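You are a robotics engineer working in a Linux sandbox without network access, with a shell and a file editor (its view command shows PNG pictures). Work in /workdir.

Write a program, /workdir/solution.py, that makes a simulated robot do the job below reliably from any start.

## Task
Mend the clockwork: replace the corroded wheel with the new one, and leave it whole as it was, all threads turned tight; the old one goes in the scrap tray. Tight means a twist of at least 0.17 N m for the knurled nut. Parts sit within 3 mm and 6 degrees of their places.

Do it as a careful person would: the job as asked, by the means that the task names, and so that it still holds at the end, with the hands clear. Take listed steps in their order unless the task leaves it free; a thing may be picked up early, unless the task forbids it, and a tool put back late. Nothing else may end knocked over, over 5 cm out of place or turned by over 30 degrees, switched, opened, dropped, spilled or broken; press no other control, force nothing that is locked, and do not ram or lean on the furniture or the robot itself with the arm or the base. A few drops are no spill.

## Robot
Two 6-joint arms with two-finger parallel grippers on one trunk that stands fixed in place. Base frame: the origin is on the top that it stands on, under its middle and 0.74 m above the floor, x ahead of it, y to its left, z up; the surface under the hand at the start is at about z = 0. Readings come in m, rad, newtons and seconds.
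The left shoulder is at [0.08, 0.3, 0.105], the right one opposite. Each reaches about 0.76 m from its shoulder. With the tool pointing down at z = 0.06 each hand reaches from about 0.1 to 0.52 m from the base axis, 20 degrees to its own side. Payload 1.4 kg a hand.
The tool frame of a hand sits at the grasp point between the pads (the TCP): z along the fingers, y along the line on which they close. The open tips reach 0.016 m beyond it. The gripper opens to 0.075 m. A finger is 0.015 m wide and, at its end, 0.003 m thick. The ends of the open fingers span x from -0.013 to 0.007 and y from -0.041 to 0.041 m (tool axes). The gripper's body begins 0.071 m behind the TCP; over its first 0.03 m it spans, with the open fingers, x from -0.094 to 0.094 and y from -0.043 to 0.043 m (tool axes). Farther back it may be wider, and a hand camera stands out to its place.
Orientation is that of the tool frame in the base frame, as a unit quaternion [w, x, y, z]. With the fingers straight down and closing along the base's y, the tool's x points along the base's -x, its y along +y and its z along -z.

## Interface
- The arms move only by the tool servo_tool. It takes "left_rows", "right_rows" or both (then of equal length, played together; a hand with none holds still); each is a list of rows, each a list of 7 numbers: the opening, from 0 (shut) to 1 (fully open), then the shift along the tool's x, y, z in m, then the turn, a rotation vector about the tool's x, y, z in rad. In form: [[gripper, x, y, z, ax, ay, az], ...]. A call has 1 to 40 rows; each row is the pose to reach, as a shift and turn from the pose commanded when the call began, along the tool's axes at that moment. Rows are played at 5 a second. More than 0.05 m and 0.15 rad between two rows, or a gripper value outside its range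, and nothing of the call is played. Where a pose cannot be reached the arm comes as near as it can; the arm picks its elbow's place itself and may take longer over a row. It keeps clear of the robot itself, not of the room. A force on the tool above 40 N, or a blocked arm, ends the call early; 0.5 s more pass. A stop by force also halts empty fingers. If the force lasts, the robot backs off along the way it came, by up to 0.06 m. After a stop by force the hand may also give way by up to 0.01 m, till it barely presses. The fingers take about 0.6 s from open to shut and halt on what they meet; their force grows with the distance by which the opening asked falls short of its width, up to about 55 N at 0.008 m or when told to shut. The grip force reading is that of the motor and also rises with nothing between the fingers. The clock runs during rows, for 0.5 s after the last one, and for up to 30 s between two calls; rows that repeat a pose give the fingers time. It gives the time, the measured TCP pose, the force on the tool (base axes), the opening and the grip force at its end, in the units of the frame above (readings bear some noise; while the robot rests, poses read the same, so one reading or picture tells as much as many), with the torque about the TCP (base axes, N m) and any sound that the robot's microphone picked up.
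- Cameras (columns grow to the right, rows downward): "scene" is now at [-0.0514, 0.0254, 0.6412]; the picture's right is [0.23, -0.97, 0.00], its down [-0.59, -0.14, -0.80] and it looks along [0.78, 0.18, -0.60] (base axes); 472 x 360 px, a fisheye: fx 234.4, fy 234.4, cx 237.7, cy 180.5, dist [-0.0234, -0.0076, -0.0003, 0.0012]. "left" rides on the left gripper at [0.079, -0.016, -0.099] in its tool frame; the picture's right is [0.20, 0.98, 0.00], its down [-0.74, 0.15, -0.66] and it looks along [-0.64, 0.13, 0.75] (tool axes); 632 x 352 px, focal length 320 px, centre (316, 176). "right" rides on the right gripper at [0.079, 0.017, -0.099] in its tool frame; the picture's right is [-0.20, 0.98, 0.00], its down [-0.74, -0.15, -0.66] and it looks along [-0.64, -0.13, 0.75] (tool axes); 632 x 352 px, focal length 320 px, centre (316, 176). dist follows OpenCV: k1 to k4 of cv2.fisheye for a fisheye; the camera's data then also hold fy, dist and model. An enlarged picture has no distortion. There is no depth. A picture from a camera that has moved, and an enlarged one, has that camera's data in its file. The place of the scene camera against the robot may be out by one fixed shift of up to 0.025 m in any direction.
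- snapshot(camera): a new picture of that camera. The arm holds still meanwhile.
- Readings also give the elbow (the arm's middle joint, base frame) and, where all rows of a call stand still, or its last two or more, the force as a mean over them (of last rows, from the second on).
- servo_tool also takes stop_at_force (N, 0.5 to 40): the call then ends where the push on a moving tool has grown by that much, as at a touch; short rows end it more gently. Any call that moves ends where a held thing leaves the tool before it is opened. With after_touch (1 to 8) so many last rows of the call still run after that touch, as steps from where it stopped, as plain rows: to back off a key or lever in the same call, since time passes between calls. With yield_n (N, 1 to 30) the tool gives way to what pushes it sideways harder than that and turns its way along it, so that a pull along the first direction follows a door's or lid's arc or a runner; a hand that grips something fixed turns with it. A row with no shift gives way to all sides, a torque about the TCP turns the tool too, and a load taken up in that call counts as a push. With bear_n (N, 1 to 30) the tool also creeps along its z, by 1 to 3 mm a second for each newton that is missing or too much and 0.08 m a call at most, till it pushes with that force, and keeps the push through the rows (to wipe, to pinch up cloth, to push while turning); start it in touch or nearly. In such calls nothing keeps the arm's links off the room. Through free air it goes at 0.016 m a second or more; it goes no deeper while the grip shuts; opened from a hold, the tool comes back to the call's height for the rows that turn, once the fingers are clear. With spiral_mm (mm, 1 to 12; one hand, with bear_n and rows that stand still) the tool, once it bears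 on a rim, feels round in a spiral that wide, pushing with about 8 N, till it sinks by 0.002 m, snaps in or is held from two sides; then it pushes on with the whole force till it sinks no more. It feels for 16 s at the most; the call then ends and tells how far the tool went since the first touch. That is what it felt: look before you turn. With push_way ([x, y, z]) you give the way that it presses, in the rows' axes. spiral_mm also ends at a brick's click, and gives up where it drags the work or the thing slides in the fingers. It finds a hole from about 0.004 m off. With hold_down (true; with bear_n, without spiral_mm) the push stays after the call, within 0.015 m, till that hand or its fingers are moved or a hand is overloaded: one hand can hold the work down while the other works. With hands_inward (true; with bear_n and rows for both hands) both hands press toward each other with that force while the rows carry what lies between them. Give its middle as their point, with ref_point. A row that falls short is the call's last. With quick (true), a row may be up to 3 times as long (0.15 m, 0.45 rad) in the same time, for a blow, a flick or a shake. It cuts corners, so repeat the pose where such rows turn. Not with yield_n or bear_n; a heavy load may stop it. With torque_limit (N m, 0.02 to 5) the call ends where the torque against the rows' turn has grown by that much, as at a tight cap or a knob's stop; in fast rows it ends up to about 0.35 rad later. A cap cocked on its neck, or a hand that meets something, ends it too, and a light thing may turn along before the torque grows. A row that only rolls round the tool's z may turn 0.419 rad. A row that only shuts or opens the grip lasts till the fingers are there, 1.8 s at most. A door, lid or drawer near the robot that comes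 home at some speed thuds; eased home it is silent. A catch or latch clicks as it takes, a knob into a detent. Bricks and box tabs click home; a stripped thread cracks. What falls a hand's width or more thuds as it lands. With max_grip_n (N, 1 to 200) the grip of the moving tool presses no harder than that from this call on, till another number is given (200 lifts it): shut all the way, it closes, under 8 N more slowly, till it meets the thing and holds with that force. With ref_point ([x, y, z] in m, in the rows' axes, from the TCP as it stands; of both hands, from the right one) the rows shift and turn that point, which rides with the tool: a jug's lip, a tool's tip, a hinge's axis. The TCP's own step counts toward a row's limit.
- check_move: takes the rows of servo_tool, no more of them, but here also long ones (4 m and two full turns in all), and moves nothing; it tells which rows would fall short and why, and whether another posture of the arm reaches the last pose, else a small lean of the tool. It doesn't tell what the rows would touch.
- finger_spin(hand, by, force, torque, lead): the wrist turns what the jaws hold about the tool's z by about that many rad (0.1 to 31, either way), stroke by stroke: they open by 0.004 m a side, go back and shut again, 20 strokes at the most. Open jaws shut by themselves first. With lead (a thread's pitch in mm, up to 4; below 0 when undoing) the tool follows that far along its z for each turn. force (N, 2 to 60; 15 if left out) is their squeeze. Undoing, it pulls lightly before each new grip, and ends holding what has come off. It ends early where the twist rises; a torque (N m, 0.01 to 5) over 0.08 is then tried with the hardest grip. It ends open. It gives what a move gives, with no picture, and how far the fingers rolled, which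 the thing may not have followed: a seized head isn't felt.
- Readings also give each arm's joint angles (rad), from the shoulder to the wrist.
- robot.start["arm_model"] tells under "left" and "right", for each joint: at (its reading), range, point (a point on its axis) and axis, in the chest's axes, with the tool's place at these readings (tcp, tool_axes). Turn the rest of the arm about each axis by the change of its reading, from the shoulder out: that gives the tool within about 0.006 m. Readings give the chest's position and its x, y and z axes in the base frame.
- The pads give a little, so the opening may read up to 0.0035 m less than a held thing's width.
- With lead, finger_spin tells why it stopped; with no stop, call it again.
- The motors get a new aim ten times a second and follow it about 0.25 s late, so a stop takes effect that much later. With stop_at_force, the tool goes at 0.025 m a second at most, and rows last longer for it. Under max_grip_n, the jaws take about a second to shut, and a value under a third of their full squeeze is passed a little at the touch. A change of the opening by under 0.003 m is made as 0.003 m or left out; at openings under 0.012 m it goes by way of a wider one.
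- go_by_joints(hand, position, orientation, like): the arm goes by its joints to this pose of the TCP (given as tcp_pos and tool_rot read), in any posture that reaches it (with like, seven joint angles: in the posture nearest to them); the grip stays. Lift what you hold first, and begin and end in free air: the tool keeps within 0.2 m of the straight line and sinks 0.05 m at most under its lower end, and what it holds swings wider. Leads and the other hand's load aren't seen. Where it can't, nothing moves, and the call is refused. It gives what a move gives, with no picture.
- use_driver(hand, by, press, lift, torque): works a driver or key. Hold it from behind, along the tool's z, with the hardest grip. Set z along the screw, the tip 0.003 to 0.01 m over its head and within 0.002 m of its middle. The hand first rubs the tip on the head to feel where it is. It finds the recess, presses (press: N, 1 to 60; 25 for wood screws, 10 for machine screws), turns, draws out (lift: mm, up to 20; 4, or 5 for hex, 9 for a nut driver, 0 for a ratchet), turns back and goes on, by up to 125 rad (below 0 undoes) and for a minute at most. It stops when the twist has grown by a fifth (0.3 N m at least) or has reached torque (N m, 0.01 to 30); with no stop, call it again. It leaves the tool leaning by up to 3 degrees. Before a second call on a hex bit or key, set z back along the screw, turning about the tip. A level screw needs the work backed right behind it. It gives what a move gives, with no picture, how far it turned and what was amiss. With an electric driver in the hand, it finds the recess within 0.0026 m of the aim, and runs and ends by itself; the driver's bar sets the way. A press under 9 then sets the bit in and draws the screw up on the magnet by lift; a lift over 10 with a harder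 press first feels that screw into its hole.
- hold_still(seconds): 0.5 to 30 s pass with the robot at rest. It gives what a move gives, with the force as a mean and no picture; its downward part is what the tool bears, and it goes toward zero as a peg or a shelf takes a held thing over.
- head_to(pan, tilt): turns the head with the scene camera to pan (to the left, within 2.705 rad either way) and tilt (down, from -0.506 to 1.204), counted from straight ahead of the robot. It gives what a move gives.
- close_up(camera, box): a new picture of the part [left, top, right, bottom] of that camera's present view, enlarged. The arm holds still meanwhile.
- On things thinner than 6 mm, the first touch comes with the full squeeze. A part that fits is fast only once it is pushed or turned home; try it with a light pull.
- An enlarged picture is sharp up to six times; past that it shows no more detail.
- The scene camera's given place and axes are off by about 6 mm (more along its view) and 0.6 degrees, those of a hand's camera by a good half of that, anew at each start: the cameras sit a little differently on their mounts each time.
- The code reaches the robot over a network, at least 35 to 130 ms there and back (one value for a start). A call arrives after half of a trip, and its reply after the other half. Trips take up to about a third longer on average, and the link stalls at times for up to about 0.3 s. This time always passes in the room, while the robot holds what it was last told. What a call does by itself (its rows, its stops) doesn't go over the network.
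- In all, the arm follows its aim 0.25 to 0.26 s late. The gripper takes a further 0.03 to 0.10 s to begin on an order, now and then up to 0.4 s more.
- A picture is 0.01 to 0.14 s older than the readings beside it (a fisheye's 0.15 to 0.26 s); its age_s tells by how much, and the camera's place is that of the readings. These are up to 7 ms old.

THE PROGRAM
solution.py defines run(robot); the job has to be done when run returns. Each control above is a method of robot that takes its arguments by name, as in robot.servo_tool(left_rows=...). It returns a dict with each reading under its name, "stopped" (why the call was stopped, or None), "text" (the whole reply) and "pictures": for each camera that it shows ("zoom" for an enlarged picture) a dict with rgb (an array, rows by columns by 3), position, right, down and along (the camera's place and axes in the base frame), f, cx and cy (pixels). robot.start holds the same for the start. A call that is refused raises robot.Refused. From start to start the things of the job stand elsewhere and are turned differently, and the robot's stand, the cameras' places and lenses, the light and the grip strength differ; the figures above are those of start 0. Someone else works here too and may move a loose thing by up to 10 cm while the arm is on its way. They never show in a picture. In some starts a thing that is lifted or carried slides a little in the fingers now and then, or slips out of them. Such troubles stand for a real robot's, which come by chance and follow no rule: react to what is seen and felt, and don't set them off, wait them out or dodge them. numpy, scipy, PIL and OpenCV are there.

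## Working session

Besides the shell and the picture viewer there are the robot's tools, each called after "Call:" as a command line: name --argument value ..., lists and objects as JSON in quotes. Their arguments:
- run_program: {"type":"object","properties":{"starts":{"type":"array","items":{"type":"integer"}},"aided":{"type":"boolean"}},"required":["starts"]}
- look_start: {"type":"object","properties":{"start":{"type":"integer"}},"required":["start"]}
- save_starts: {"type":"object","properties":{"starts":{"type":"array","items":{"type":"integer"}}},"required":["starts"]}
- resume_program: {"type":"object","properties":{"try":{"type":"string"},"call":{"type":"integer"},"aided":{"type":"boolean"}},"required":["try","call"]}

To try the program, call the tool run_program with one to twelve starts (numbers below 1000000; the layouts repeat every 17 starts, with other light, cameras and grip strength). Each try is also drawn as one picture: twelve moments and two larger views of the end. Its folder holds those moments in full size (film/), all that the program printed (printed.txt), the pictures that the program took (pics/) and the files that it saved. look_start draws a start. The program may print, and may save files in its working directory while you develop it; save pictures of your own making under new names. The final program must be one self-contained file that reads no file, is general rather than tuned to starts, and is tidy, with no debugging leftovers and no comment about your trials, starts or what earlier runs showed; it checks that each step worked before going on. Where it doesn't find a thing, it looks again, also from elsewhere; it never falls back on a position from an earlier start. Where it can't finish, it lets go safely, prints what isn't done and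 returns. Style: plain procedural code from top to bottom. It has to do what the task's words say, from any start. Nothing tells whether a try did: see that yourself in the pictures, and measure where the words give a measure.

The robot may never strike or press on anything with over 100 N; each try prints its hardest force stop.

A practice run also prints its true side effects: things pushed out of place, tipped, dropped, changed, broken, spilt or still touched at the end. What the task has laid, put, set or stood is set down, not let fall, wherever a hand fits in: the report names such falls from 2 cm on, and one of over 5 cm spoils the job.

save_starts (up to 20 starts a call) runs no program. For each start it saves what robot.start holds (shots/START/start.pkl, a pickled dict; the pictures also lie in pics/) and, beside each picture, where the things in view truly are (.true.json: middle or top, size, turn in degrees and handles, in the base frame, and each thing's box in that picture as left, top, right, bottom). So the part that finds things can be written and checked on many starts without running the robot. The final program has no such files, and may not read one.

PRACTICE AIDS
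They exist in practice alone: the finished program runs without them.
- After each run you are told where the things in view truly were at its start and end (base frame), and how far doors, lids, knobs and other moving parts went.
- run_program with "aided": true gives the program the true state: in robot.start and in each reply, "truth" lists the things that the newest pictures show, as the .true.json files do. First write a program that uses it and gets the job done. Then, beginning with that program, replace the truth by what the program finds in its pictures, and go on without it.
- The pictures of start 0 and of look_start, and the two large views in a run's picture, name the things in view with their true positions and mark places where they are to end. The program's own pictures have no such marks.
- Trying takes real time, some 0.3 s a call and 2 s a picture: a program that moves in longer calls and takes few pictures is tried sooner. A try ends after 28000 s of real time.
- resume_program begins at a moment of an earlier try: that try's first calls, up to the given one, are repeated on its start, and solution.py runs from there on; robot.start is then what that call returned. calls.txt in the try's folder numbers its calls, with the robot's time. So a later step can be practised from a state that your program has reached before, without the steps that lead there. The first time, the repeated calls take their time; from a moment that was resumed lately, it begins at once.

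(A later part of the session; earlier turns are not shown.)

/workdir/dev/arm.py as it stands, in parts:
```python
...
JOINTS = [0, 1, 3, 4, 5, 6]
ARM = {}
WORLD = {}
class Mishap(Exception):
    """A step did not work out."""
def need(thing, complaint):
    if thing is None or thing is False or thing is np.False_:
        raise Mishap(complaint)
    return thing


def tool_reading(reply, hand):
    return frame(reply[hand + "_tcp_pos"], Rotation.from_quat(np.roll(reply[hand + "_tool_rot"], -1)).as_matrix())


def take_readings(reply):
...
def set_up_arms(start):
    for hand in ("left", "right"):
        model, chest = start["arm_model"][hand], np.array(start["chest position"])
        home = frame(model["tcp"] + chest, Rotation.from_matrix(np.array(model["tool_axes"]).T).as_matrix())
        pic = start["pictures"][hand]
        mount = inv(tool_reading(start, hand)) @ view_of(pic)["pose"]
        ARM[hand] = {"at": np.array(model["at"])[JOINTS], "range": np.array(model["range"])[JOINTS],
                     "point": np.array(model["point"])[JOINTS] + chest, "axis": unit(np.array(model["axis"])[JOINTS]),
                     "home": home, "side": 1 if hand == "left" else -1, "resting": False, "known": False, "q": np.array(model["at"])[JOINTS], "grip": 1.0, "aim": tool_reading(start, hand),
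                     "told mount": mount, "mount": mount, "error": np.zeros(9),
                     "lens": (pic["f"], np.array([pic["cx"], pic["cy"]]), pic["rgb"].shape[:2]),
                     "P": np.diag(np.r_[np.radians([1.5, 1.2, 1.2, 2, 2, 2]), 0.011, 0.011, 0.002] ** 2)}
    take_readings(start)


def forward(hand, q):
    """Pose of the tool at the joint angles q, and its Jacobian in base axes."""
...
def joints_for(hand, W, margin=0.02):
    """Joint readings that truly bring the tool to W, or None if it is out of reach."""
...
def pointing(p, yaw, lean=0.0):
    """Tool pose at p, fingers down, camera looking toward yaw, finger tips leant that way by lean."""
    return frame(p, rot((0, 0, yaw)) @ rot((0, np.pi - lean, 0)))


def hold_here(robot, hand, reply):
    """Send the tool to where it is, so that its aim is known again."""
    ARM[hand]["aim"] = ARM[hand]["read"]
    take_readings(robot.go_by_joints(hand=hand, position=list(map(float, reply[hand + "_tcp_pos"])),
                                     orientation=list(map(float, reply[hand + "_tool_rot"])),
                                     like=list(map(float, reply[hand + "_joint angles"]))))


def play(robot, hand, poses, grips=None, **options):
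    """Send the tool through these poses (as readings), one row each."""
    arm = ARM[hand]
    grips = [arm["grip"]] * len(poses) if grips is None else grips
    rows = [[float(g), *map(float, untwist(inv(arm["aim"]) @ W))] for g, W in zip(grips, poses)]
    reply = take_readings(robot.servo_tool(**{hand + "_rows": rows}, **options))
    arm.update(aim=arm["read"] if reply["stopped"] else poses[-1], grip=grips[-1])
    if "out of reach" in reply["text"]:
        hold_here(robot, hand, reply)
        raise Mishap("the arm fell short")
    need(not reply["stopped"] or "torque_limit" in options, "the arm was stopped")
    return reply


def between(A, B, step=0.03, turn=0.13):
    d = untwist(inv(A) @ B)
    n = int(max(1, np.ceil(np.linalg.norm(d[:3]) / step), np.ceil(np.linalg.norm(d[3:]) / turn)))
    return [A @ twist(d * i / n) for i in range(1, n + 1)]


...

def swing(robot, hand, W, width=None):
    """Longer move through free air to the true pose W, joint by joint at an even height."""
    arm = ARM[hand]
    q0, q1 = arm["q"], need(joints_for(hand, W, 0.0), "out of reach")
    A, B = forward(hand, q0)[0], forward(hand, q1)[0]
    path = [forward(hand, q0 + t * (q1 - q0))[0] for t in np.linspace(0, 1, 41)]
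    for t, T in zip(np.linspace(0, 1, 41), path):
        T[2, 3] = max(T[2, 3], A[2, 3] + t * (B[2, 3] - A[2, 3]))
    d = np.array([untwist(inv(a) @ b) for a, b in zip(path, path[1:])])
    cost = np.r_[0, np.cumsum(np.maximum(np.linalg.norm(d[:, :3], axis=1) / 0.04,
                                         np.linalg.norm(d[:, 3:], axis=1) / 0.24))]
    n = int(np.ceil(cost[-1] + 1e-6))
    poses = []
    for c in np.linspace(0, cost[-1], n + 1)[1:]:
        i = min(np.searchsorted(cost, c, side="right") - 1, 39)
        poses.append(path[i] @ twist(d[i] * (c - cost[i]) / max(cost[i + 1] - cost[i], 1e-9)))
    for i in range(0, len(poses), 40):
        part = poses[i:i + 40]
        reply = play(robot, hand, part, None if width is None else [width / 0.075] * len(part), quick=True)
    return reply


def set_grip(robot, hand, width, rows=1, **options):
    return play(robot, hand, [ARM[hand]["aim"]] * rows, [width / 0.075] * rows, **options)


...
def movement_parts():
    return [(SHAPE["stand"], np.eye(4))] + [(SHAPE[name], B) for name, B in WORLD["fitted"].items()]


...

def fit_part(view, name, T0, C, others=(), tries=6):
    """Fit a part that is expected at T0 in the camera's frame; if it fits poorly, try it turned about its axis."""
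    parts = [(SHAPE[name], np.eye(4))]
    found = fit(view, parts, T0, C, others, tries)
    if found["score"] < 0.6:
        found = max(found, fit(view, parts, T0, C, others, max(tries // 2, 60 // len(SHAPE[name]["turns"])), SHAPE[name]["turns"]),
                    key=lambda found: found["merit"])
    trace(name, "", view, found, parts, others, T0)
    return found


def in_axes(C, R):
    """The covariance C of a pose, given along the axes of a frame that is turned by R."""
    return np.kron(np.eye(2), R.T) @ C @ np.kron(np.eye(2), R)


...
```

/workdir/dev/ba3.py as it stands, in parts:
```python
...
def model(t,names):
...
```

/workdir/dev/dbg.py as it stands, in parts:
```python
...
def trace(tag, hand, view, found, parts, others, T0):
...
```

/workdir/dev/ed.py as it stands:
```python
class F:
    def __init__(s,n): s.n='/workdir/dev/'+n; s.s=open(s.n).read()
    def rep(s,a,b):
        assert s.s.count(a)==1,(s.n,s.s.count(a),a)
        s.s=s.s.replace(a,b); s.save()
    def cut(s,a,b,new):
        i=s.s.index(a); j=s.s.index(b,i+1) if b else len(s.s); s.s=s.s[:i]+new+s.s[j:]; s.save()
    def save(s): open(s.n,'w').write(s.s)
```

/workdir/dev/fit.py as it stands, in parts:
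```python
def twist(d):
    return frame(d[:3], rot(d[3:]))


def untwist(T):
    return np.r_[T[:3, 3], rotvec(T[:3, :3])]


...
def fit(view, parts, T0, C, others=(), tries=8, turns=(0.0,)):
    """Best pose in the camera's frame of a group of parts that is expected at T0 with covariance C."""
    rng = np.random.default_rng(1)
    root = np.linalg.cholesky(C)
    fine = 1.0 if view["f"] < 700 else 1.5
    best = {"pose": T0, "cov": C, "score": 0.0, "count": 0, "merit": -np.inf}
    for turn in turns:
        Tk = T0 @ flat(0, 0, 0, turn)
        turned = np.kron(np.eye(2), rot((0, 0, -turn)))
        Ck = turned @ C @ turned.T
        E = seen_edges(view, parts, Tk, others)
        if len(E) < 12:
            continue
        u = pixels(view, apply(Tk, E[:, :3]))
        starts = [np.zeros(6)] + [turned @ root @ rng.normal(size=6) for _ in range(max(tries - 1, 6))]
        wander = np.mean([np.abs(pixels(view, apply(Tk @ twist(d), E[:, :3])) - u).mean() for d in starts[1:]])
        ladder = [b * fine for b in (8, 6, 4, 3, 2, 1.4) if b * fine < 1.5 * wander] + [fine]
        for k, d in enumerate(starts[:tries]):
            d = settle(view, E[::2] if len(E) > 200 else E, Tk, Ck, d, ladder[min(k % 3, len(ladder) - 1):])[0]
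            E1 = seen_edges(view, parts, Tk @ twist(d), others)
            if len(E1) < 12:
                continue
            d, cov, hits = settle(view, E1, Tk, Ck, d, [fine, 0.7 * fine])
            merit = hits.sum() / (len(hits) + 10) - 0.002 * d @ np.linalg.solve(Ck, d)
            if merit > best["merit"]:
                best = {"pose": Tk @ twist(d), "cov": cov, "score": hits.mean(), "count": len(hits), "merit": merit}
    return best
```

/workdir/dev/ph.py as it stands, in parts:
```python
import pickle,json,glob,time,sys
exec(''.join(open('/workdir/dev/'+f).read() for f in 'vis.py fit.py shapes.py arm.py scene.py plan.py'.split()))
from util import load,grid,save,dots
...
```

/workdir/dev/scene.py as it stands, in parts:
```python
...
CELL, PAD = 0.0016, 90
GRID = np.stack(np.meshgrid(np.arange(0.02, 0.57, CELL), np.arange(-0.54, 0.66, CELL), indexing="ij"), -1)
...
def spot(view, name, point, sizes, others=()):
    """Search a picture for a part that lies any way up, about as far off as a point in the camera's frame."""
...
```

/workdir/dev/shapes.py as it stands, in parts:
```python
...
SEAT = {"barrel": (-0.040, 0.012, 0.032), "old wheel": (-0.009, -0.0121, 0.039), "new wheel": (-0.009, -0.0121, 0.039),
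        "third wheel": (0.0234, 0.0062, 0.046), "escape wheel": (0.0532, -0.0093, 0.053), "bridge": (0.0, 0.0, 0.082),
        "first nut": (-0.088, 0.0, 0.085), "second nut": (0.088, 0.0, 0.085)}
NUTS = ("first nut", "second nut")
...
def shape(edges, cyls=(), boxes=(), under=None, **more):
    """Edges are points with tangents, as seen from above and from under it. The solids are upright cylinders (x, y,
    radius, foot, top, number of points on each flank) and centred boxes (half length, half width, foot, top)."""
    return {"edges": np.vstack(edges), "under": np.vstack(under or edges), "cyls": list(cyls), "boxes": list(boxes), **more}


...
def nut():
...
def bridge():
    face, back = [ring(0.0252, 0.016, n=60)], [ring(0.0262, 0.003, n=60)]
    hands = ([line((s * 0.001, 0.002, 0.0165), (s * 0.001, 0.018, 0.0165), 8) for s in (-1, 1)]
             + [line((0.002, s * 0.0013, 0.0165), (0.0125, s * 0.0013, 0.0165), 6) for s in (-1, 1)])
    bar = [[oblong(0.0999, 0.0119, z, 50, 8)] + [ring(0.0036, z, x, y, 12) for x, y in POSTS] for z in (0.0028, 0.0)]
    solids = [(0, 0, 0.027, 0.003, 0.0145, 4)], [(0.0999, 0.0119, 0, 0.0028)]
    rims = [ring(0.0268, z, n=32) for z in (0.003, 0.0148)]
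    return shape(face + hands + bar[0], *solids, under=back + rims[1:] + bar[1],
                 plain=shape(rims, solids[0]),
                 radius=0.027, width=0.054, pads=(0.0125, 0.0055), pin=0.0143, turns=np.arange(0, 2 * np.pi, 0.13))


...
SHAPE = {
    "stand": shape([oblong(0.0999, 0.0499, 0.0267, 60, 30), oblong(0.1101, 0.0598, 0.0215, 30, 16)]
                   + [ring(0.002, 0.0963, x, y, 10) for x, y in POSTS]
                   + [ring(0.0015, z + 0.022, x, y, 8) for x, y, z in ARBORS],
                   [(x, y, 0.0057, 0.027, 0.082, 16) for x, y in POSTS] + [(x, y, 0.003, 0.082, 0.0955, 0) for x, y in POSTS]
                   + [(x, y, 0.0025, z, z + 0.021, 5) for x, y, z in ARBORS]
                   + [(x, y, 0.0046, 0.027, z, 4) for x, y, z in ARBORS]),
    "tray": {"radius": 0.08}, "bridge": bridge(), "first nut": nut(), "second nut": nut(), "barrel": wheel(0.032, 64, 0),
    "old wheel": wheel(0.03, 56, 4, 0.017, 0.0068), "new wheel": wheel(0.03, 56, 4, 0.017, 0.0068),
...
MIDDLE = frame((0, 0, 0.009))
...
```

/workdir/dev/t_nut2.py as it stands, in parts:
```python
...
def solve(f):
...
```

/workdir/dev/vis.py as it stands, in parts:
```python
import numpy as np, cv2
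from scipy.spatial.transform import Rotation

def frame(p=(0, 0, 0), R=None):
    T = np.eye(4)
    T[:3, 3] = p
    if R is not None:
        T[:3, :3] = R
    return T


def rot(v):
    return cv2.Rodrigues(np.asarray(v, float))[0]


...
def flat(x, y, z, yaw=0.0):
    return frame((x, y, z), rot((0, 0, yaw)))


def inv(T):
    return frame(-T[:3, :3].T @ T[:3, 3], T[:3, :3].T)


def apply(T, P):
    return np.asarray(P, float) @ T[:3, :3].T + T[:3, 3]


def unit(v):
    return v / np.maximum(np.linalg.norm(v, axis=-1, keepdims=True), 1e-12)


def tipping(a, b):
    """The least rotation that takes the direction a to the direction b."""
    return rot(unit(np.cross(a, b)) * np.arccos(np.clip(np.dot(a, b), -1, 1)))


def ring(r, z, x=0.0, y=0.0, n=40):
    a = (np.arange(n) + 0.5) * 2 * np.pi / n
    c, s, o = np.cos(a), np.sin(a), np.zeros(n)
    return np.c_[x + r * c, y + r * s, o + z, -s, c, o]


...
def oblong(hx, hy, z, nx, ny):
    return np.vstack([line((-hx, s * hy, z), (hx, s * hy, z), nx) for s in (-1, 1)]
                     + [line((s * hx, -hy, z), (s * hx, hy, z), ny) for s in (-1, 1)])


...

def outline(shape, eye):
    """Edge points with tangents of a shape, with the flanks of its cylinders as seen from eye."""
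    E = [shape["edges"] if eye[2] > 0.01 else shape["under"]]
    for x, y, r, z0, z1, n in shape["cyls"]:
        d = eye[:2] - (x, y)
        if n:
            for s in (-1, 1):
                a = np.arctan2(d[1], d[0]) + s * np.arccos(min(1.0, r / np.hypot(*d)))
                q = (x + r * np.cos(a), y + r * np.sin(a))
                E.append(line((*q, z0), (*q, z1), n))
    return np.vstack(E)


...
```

View /workdir/pics/m.png

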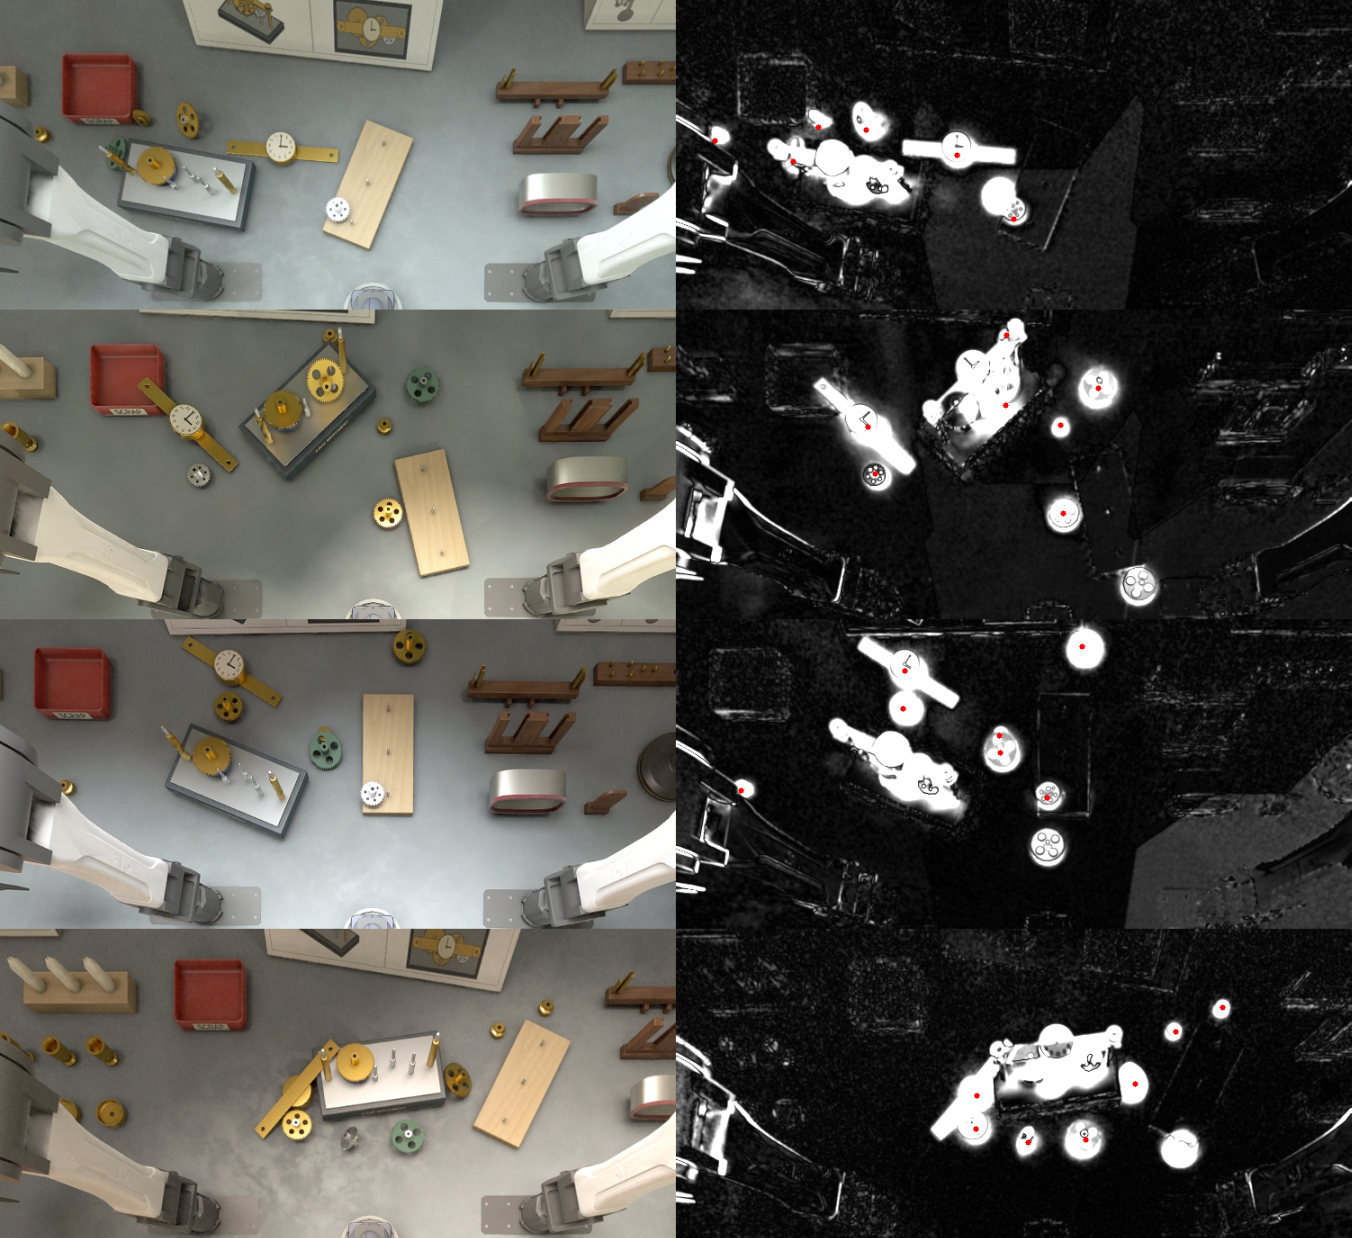

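```bash
cd /workdir/dev
cat > plan.py <<'E'


# ---------------------------------------------------------------- choosing a hand, a grip and a place

TRAVEL_Z = 0.14
LEANS = (0.0, 0.15, 0.3, 0.45, 0.6, -0.3)
SPINS = np.arange(24) * np.pi / 12


def wrapped(angle):
    return (angle + np.pi) % (2 * np.pi) - np.pi


def yaw_of(T):
    return np.arctan2(T[1, 0], T[0, 0])


def heading(W):
    """The way that the camera of a tool at W looks."""
    return np.arctan2(-W[0, 1], W[1, 1])


def from_base(hand, p):
    return np.asarray(p)[..., :2] - ARM[hand]["point"][0][:2]


def bearing(hand, p):
    return np.arctan2(*from_base(hand, p)[::-1])


def distance(hand, p):
    return np.linalg.norm(from_base(hand, p), axis=-1)


def raised(W, by):
    return frame((0, 0, by)) @ W


def backed(W, by):
    return W @ frame((0, 0, -by))


def by_attempt(choices):
    """The choices in an order that begins with another one at each attempt."""
    k = WORLD["attempt"] % len(choices)
    return choices[k:] + choices[:k]


def seat(name):
    return WORLD["stand"] @ frame(SEAT[name])


def goal_of(name):
    return WORLD["tray"] if name == "old wheel" else seat(name)


def lowest(name, P):
    return apply(P, SHAPE[name]["surface"])[:, 2].min()


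def opening(name):
    return SHAPE[name]["width"] + 0.014


def on_pin(name, P):
    return np.linalg.norm((P - seat(name))[:2, 3]) < 0.005


def clearance(name, P):
    """How far a part that stands at P has to rise to be free."""
    return SHAPE[name]["pin"] + 0.006 - (P - seat(name))[2, 3] if on_pin(name, P) else 0.03


def overhead(hand, W, z=TRAVEL_Z, margin=0.04):
    """The pose W at height z, leant outward as little as the arm needs to reach it, or None."""
    x, y = unit(from_base(hand, W[:3, 3]))
    for lean in np.arange(0, 0.65, 0.1):
        H = frame((W[0, 3], W[1, 3], z), rot((y * lean, -x * lean, 0)) @ W[:3, :3])
        if hand in WORLD["held"]:
            name, B = WORLD["held"][hand]
            H = raised(H, max(0.11 - lowest(name, H @ B), 0))
        if joints_for(hand, H, margin) is not None:
            return H
    return None


def in_the_way(name, P):
    """Points on the stand and the other parts that the gripper has to clear when it holds that part at P."""
    things = [(part, WORLD["stand"] @ B) for part, B in movement_parts()]
    things += [(SHAPE[other], Q) for other, Q in WORLD["loose"].items()]
    points = np.vstack([apply(Q, part["surface"]) for part, Q in things if part is not SHAPE[name]]
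                       + [apply(WORLD["stand"], oblong(0.11, 0.06, 0.026, 30, 16)[:, :3])])
    apart = np.linalg.norm(points[:, :2] - P[:2, 3], axis=1)
    own = SHAPE[name]["radius"] + 0.002 if on_pin(name, P) else 0.0
    return points[(apart > own) & (apart < 0.2) & (points[:, 2] > lowest(name, P) + 0.002)]


def clutter(name, P):
    """Points over the places near a part at P where the table is taken up by things of unknown height."""
    cells = GRID[::5, ::5][~(WORLD["bare"] | taken_up(0.015))[::5, ::5]]
    cells = cells[np.linalg.norm(cells - P[:2, 3], axis=1) < 0.2]
    return np.vstack([np.c_[cells, np.full(len(cells), z)] for z in (0.015, 0.045, 0.11)])


def touches(W, width, points):
    """How many of the points lie in or close to the gripper, open by that width, at W."""
    x, y, z = apply(inv(W), points).T
    up = 0.018 - z
    fingers = (up > 0) & (x < 0.012) & (x > -0.0135 - 0.87 * up) & (np.abs(y) < width / 2 + 0.007 + 0.35 * up)
    return np.sum(fingers & (z > -0.063) | (z <= -0.063) & (np.abs(x) < 0.105) & (np.abs(y) < 0.055))


def lowest_corner(W, width):
    corners = np.array([(0.005, width / 2 + 0.003, 0.016), (-0.0085, width / 2 + 0.003, 0.016), (0.105, 0.055, -0.063),
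                        (-0.105, 0.055, -0.063)])
    return apply(W, np.r_[corners, corners * (1, -1, 1)])[:, 2].min()


def cramped(hand, W):
    """Whether a low tool at W would meet the foot of its own arm or the trunk."""
    p = W[:3, 3] - ARM[hand]["error"][6:]
    aside = ARM[hand]["side"] * wrapped(heading(W) - bearing(hand, p))
    foot = 0.105 if 0.5 < aside < 1.0 else 0.16 if abs(aside) > 0.75 else 0.19
    trunk = 0.115 if -0.1 < aside < 1.0 else 0.15
    return p[2] < 0.09 and (distance(hand, p) < foot or np.linalg.norm(p[:2]) < trunk)


def usual_hold(name, lean, spin=0.0, under=False):
    """Pose of a part in the tool's frame when it is taken with that lean, by its top or by its underside."""
    grasp = frame((0, 0, SHAPE[name]["pads"][under]), rot((np.pi * under, 0, 0)))
    return inv(grasp @ pointing((0, 0, 0.004 * min(abs(lean), 0.6)), spin, lean) @ frame((0.002, 0, -0.01)))


def in_reach(hand, name, P, W, margin):
    """Whether the arm gets down to the tool pose W, and up from there with the part that is at P."""
    return (all(joints_for(hand, raised(W, up), margin) is not None for up in (clearance(name, P), 0))
            and overhead(hand, W) is not None)


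def tool_for(hand, name, P, B, margin=0.04):
    """A tool pose within reach at which the part, held at B, stands at P, or None. Round parts may spin."""
    if distance(hand, P[:3, 3]) > 0.57:
        return None
    ahead = bearing(hand, P[:3, 3]) - heading(P @ inv(B))
    points = in_the_way(name, P)
    spins = ahead + ARM[hand]["side"] * np.array(by_attempt([0, 0.4, -0.4, 0.8, -0.8]) + [1.2, -1.2, 1.6, -1.6])
    for spin in [0.0] if name == "bridge" else spins:
        W = flat(*P[:3, 3], spin) @ frame(-P[:3, 3]) @ P @ inv(B)
        if not cramped(hand, W) and not touches(W, opening(name), points) and in_reach(hand, name, P, W, margin):
            return W
    return None


def suits(hand, name, B, margin):
    """Whether a part that is held at B can go straight to where it belongs."""
    if B[2, 2] > -0.75 or name == "bridge" and abs(B[1, 0]) < 0.95:
        return False
    return tool_for(hand, name, goal_of(name), B, margin) is not None


def good_holds(name):
    """The hands, leans and spins of the holds from which a part can go straight to where it belongs."""
    hands = nut_grip(name)[:1] if name in NUTS else ARM
    return [(hand, lean, spin) for lean in LEANS for hand in hands for spin in SPINS[[6, 18] if name == "bridge" else [0]]
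            if suits(hand, name, usual_hold(name, lean, spin), 0.09)]


def grips(name, P):
    """The hands and tool poses within reach for taking a part at P, the handiest first."""
    good, hard, soft, floor = good_holds(name), in_the_way(name, P), clutter(name, P), lowest(name, P)
    rng, options = np.random.default_rng(WORLD["attempt"]), []
    for under, lean, spin in product((False, True), LEANS + (1.07, -1.07) * (name in NUTS), SPINS):
        W = P @ inv(usual_hold(name, lean, spin, under))
        if W[2, 2] > -0.55 or lowest_corner(W, opening(name)) < floor or under and name == "bridge" and abs(np.sin(spin)) > 0.3:
            continue
        touched = touches(W, opening(name), hard)
        cost = (np.arccos(-W[2, 2].clip(-1)) ** 2 + lean ** 2 + 0.5 * under + 1.5 * (touched > 0) + 0.02 * touched
                + min(0.002 * touches(W, opening(name), soft), 0.1) + 0.08 * WORLD["attempt"] * rng.random())
        for hand in ARM:
            far, aside = distance(hand, P[:3, 3]), wrapped(heading(W) - bearing(hand, P[:3, 3]))
            relay = under or (hand, lean, spin * (name == "bridge")) not in good
            if far < 0.6:
                options.append((cost + 0.06 * aside ** 2 + 0.3 * cramped(hand, W) + 0.8 * relay
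                                + 0.5 * max(far, distance(hand, goal_of(name)[:3, 3])), hand, W))
    options.sort(key=lambda option: option[0])
    return ((hand, W) for _, hand, W in options if in_reach(hand, name, P, W, 0.07))


def footprint(name):
    """Circles (x, radius) that cover a part."""
    if name == "bridge":
        return [(0.0, 0.04)] + [(x, 0.014) for x in (-0.09, -0.065, -0.04, 0.04, 0.065, 0.09)]
    return [(0.0, SHAPE[name]["radius"])]


def under_parts(margin):
    """Mask of the cells that the loose parts cover."""
    mask = np.zeros(GRID.shape[:2], bool)
    for name, P in WORLD["loose"].items():
        for x, r in footprint(name):
            mask |= np.linalg.norm(GRID - apply(P @ MIDDLE, (x, 0, 0))[:2], axis=2) < r + margin
    return mask


def taken_up(margin):
    """Mask of the cells that the stand and the loose parts cover."""
    local = apply(inv(WORLD["stand"]), np.dstack([GRID, np.zeros(GRID.shape[:2])]))
    return (np.abs(local[..., :2]) < np.add((0.115, 0.065), margin)).all(2) | under_parts(margin)


def stance(name, B):
    """How a part that is held at B is set on the table: level, or if held side on, so tilted that it tips level."""
    if abs(B[2, 2]) > 0.75:
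        return np.eye(4)
    return inv(usual_hold(name, 0.5 * np.sign(B[0, 2] * B[2, 2]), 0.0, bool(B[2, 2] > 0))) @ B


def free_place(hand):
    """A pose on the bare table for the part in this hand, from which it can be brought to where it belongs."""
    name, B = WORLD["held"][hand]
    bare = WORLD["bare"] & ~taken_up(0.0) & (np.linalg.norm(GRID - WORLD["tray"][:2, 3], axis=2) > 0.08)
    room = cv2.distanceTransform(np.pad(bare, 1).astype(np.uint8), cv2.DIST_L2, 5)[1:-1, 1:-1] * CELL
    spots = GRID[::6, ::6].reshape(-1, 2)
    out, radius, options = from_base(hand, spots), distance(hand, spots), []
    inner = np.min([distance(other, spots) for other in ARM] + [np.linalg.norm(spots, axis=1)], 0)
    for turn in (0, 0.5, -0.5, 1, -1, 1.5, -1.5) if name == "bridge" else (0,):
        yaw = np.arctan2(out[:, 1], out[:, 0]) + turn - heading(inv(B))
        gap = np.full(len(spots), 1.0)
        for x, r in footprint(name):
            i, j = np.round((spots + x * np.c_[np.cos(yaw), np.sin(yaw)] - GRID[0, 0]) / CELL).astype(int).T
            gap = np.minimum(gap, room[np.clip(i, 0, len(room) - 1), np.clip(j, 0, room.shape[1] - 1)] - r)
        cost = (np.linalg.norm(spots - goal_of(name)[:2, 3], axis=1) + 6 * np.maximum(0.035 - gap, 0) + 0.02 * abs(turn)
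                + 2 * np.maximum(radius - 0.34, 0) + 3 * np.maximum(0.24 - inner, 0) + 3 * np.maximum(spots[:, 0] - 0.36, 0))
        options += list(np.c_[cost, spots, yaw][(gap > 0.016) & (radius < 0.44) & (inner > 0.18)])
    good, places = good_holds(name)[:4], []
    for _, x, y, yaw in sorted(options, key=lambda option: option[0])[:400]:
        P = flat(x, y, 0, yaw) @ stance(name, B)
        if tool_for(hand, name, P, B, 0.12) is not None:
            places.append(P)
            if any(tool_for(other, name, flat(x, y, 0, yaw), usual_hold(name, lean, spin), 0.12) is not None
                   for other, lean, spin in good):
                return P
    return need(next(iter(places), None), "there is no room to set it down")


def nut_pose(name, yaw, lean, rise):
    return flat(*seat(name)[:3, 3] + (0, 0, rise), yaw) @ inv(usual_hold(name, lean))


def nut_grip(name, hands=("left", "right")):
    """The hand, the lean and the range of headings that give the longest strokes on a nut."""
    P, best = seat(name), (0.0, None)
    for hand in hands:
        ahead, far = bearing(hand, P[:3, 3]), distance(hand, P[:3, 3])
        for lean in LEANS[:4] if far < 0.52 else ():
            span = 0.0
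            while span < 1.99 and all(joints_for(hand, nut_pose(name, ahead + s, lean, 0.008), 0.05) is not None
                                      for s in (span + 0.1, -span - 0.1)):
                span += 0.1
            if span - lean - far > best[0] and tool_for(hand, name, P, usual_hold(name, lean), 0.07) is not None:
                best = (span - lean - far, (hand, lean, ahead - span, ahead + span))
            if span > 1.7:
                break
    return need(best[1], "it is out of reach")


def vantages(point):
    """The hands and tool poses from which their cameras see a point on the table."""
    for hand in sorted(ARM, key=lambda hand: distance(hand, point)):
        for aside in by_attempt([0.0, 0.8, -0.8, 1.5, -1.5]) if distance(hand, point) < 0.62 else ():
            way = bearing(hand, point) + aside * ARM[hand]["side"]
            out = from_base(hand, point) - 0.08 * np.array([np.cos(way), np.sin(way)])
            p = np.minimum(ARM[hand]["point"][0][:2] + unit(out) * min(np.linalg.norm(out), 0.35), (0.35, 1))
            W = overhead(hand, pointing((*p, 0), np.arctan2(*(point[:2] - p)[::-1])))
            if W is not None:
                yield hand, W


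def meeting(giver, taker):
    """Level tool poses at which one hand holds out a part, top first, and the other takes it crosswise."""
    name, B = WORLD["held"][giver]
    side = ARM[giver]["side"]
    for yaw in by_attempt([0.0, 0.15, -0.15]) + [0.3, -0.3, 0.45, -0.45, 0.6, -0.6]:
        R = (pointing((0, 0, 0), yaw - side * np.pi / 2, np.pi / 2) @ flat(0, 0, 0, side * np.pi / 2))[:3, :3]
        G = frame((0.22, 0.02 * side, 0.22), tipping(R @ B[:3, 2], R[:, 2]) @ R)
        W = crosswise(name, G @ B)
        if all(joints_for(hand, T, 0.12) is not None for hand, T in ((giver, G), (taker, W), (taker, backed(W, 0.07)))):
            return G
    raise Mishap("the hands cannot meet")


def crosswise(name, P):
    """The tool pose, camera below, that takes by its top a part which is held out at P."""
    return P @ inv(usual_hold(name, 0.0, np.arctan2(P[2, 1], P[2, 0])))
E
python3 - <<'E'
from ed import F
f=F('vis.py')
f.rep("import numpy as np, cv2\nfrom scipy","from itertools import product\n\nimport cv2\nimport numpy as np\nfrom scipy")
f.rep('''def outline(shape, eye):''','''def surface(cyls, boxes):
    """Points on these solids."""
    rings = [ring(k * r, z, x, y, int(6 + 800 * k * r)) for x, y, r, z0, z1, _ in cyls for k in (1, 0.6)
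             for z in np.linspace(z0, z1, int(2 + (z1 - z0) / 0.015))]
    return np.vstack([np.zeros((0, 6))] + rings + [oblong(hx, hy, z, 30, 4) for hx, hy, *heights in boxes for z in heights])[:, :3]


def outline(shape, eye):''')
f=F('shapes.py')
f.rep('''"cyls": list(cyls), "boxes": list(boxes), **more}''','''"cyls": list(cyls), "boxes": list(boxes),
            "surface": surface(cyls, boxes), **more}''')
f.rep('''pin=0.0143, turns=np.arange(0, 2 * np.pi, 0.13))''','''pin=0.0143, turns=(0, np.pi))''')
f.rep('''    "tray": {"radius": 0.08}, "bridge"''','''    "bridge"''')
f=F('fit.py')
f.rep('''- 0.002 * d @ np.linalg.solve(Ck, d)''','''- 0.002 * d @ np.linalg.solve(Ck, d) - 0.03 * (turn == np.pi)''')
f=F('arm.py')
f.rep('''"resting": False, "known": False, "q": np.array(model["at"])[JOINTS], "grip": 1.0, "aim": tool_reading(start, hand),
''','''"resting": False, "adrift": False, "known": False,
                     "q": np.array(model["at"])[JOINTS], "grip": 1.0, "aim": tool_reading(start, hand),
''')
f.cut('def hold_here','def between','''def hold_here(robot, hand, reply):
    """Send the tool to where it is, so that its aim is known again."""
    ARM[hand].update(aim=ARM[hand]["read"], adrift=True)
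    take_readings(robot.go_by_joints(hand=hand, position=list(map(float, reply[hand + "_tcp_pos"])),
                                     orientation=list(map(float, reply[hand + "_tool_rot"])),
                                     like=list(map(float, reply[hand + "_joint angles"]))))
    ARM[hand]["adrift"] = False


def rows_for(hand, poses, grips):
    return {hand + "_rows": [[float(g), *map(float, untwist(inv(ARM[hand]["aim"]) @ W))] for g, W in zip(grips, poses)]}


def play(robot, hand, poses, grips=None, **options):
    """Send the tool through these poses (as readings), one row each."""
    arm = ARM[hand]
    grips = [arm["grip"]] * len(poses) if grips is None else grips
    reply = take_readings(robot.servo_tool(**rows_for(hand, poses, grips), **options))
    arm.update(aim=arm["read"] if reply["stopped"] else poses[-1], grip=grips[-1], resting=False)
    if "out of reach" in reply["text"]:
        hold_here(robot, hand, reply)
        raise Mishap("the arm fell short")
    need(not reply["stopped"] or "torque_limit" in options and "torque" in reply["stopped"], "the arm was stopped")
    return reply


''')
f.cut('def swing(','def set_grip','''def swing_path(hand, W):
    """Readings on the way to the true pose W, joint by joint at an even height."""
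    q0, q1 = ARM[hand]["q"], need(joints_for(hand, W, 0.0), "it is out of reach")
    A, B = forward(hand, q0)[0], forward(hand, q1)[0]
    path = [forward(hand, q0 + t * (q1 - q0))[0] for t in np.linspace(0, 1, 41)]
    for t, T in zip(np.linspace(0, 1, 41), path):
        T[2, 3] = max(T[2, 3], A[2, 3] + t * (B[2, 3] - A[2, 3]))
    d = np.array([untwist(inv(a) @ b) for a, b in zip(path, path[1:])])
    cost = np.r_[0, np.cumsum(np.maximum(np.linalg.norm(d[:, :3], axis=1) / 0.04,
                                         np.linalg.norm(d[:, 3:], axis=1) / 0.24))]
    poses = []
    for c in np.linspace(0, cost[-1], int(np.ceil(cost[-1] + 1e-6)) + 1)[1:]:
        i = min(np.searchsorted(cost, c, side="right") - 1, 39)
        poses.append(path[i] @ twist(d[i] * (c - cost[i]) / max(cost[i + 1] - cost[i], 1e-9)))
    return poses


def swing(robot, hand, W, width=None):
    """Longer move through free air to the true pose W."""
    poses = swing_path(hand, W)
    for i in range(0, len(poses), 40):
        part = poses[i:i + 40]
        reply = play(robot, hand, part, None if width is None else [width / 0.075] * len(part), quick=True)
    return reply


def passable(robot, hand, poses, width):
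    """Whether the robot finds that it can swing to the first of these true poses and go on through the others."""
    path = swing_path(hand, poses[0])[::-2][::-1] + [forward(hand, joints_for(hand, W, 0.0))[0] for W in poses[1:]]
    return "every row is in reach" in robot.check_move(**rows_for(hand, path, [width / 0.075] * len(path)))["text"]


''')
f.cut('def fit_part','def in_axes','''def fit_part(view, name, T0, C, others=(), tries=6):
    """Fit a part that is expected at T0 in the camera's frame; if it fits poorly, try it turned about its axis."""
    parts, turns = [(SHAPE[name], np.eye(4))], SHAPE[name]["turns"]
    found = fit(view, parts, T0, C, others, tries, turns if len(turns) <= 4 else (0.0,))
    if found["score"] < 0.6:
        again = fit(view, parts, T0, C, others, max(tries // 2, 60 // len(turns)), turns)
        found = max(found, again, key=lambda found: found["merit"])
    trace(name, "", view, found, parts, others, T0)
    return found


''')
E
grep -h "STOPPED" ../runs/019*/trace.txt | cut -c1-220 | sed 's/^\[[0-9 s]*\]//; s/[0-9.]\+/N/g' | sort | uniq -c
```

```text
      1  STOPPED servo_tool stopped in row N (left hand): the held thing left the tool; the commanded pose is now the measured one
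      7  STOPPED servo_tool stopped in row N (left hand): the torque grew by the amount asked; the commanded pose is now the measured one
      1  STOPPED servo_tool stopped in row N (right hand): the force on the tool passed its limit at N N (the readings are from after the stop); the commanded pose is now the measured one
      2  STOPPED servo_tool stopped in row N (right hand): the torque grew by the amount asked; the commanded pose is now the measured one
```

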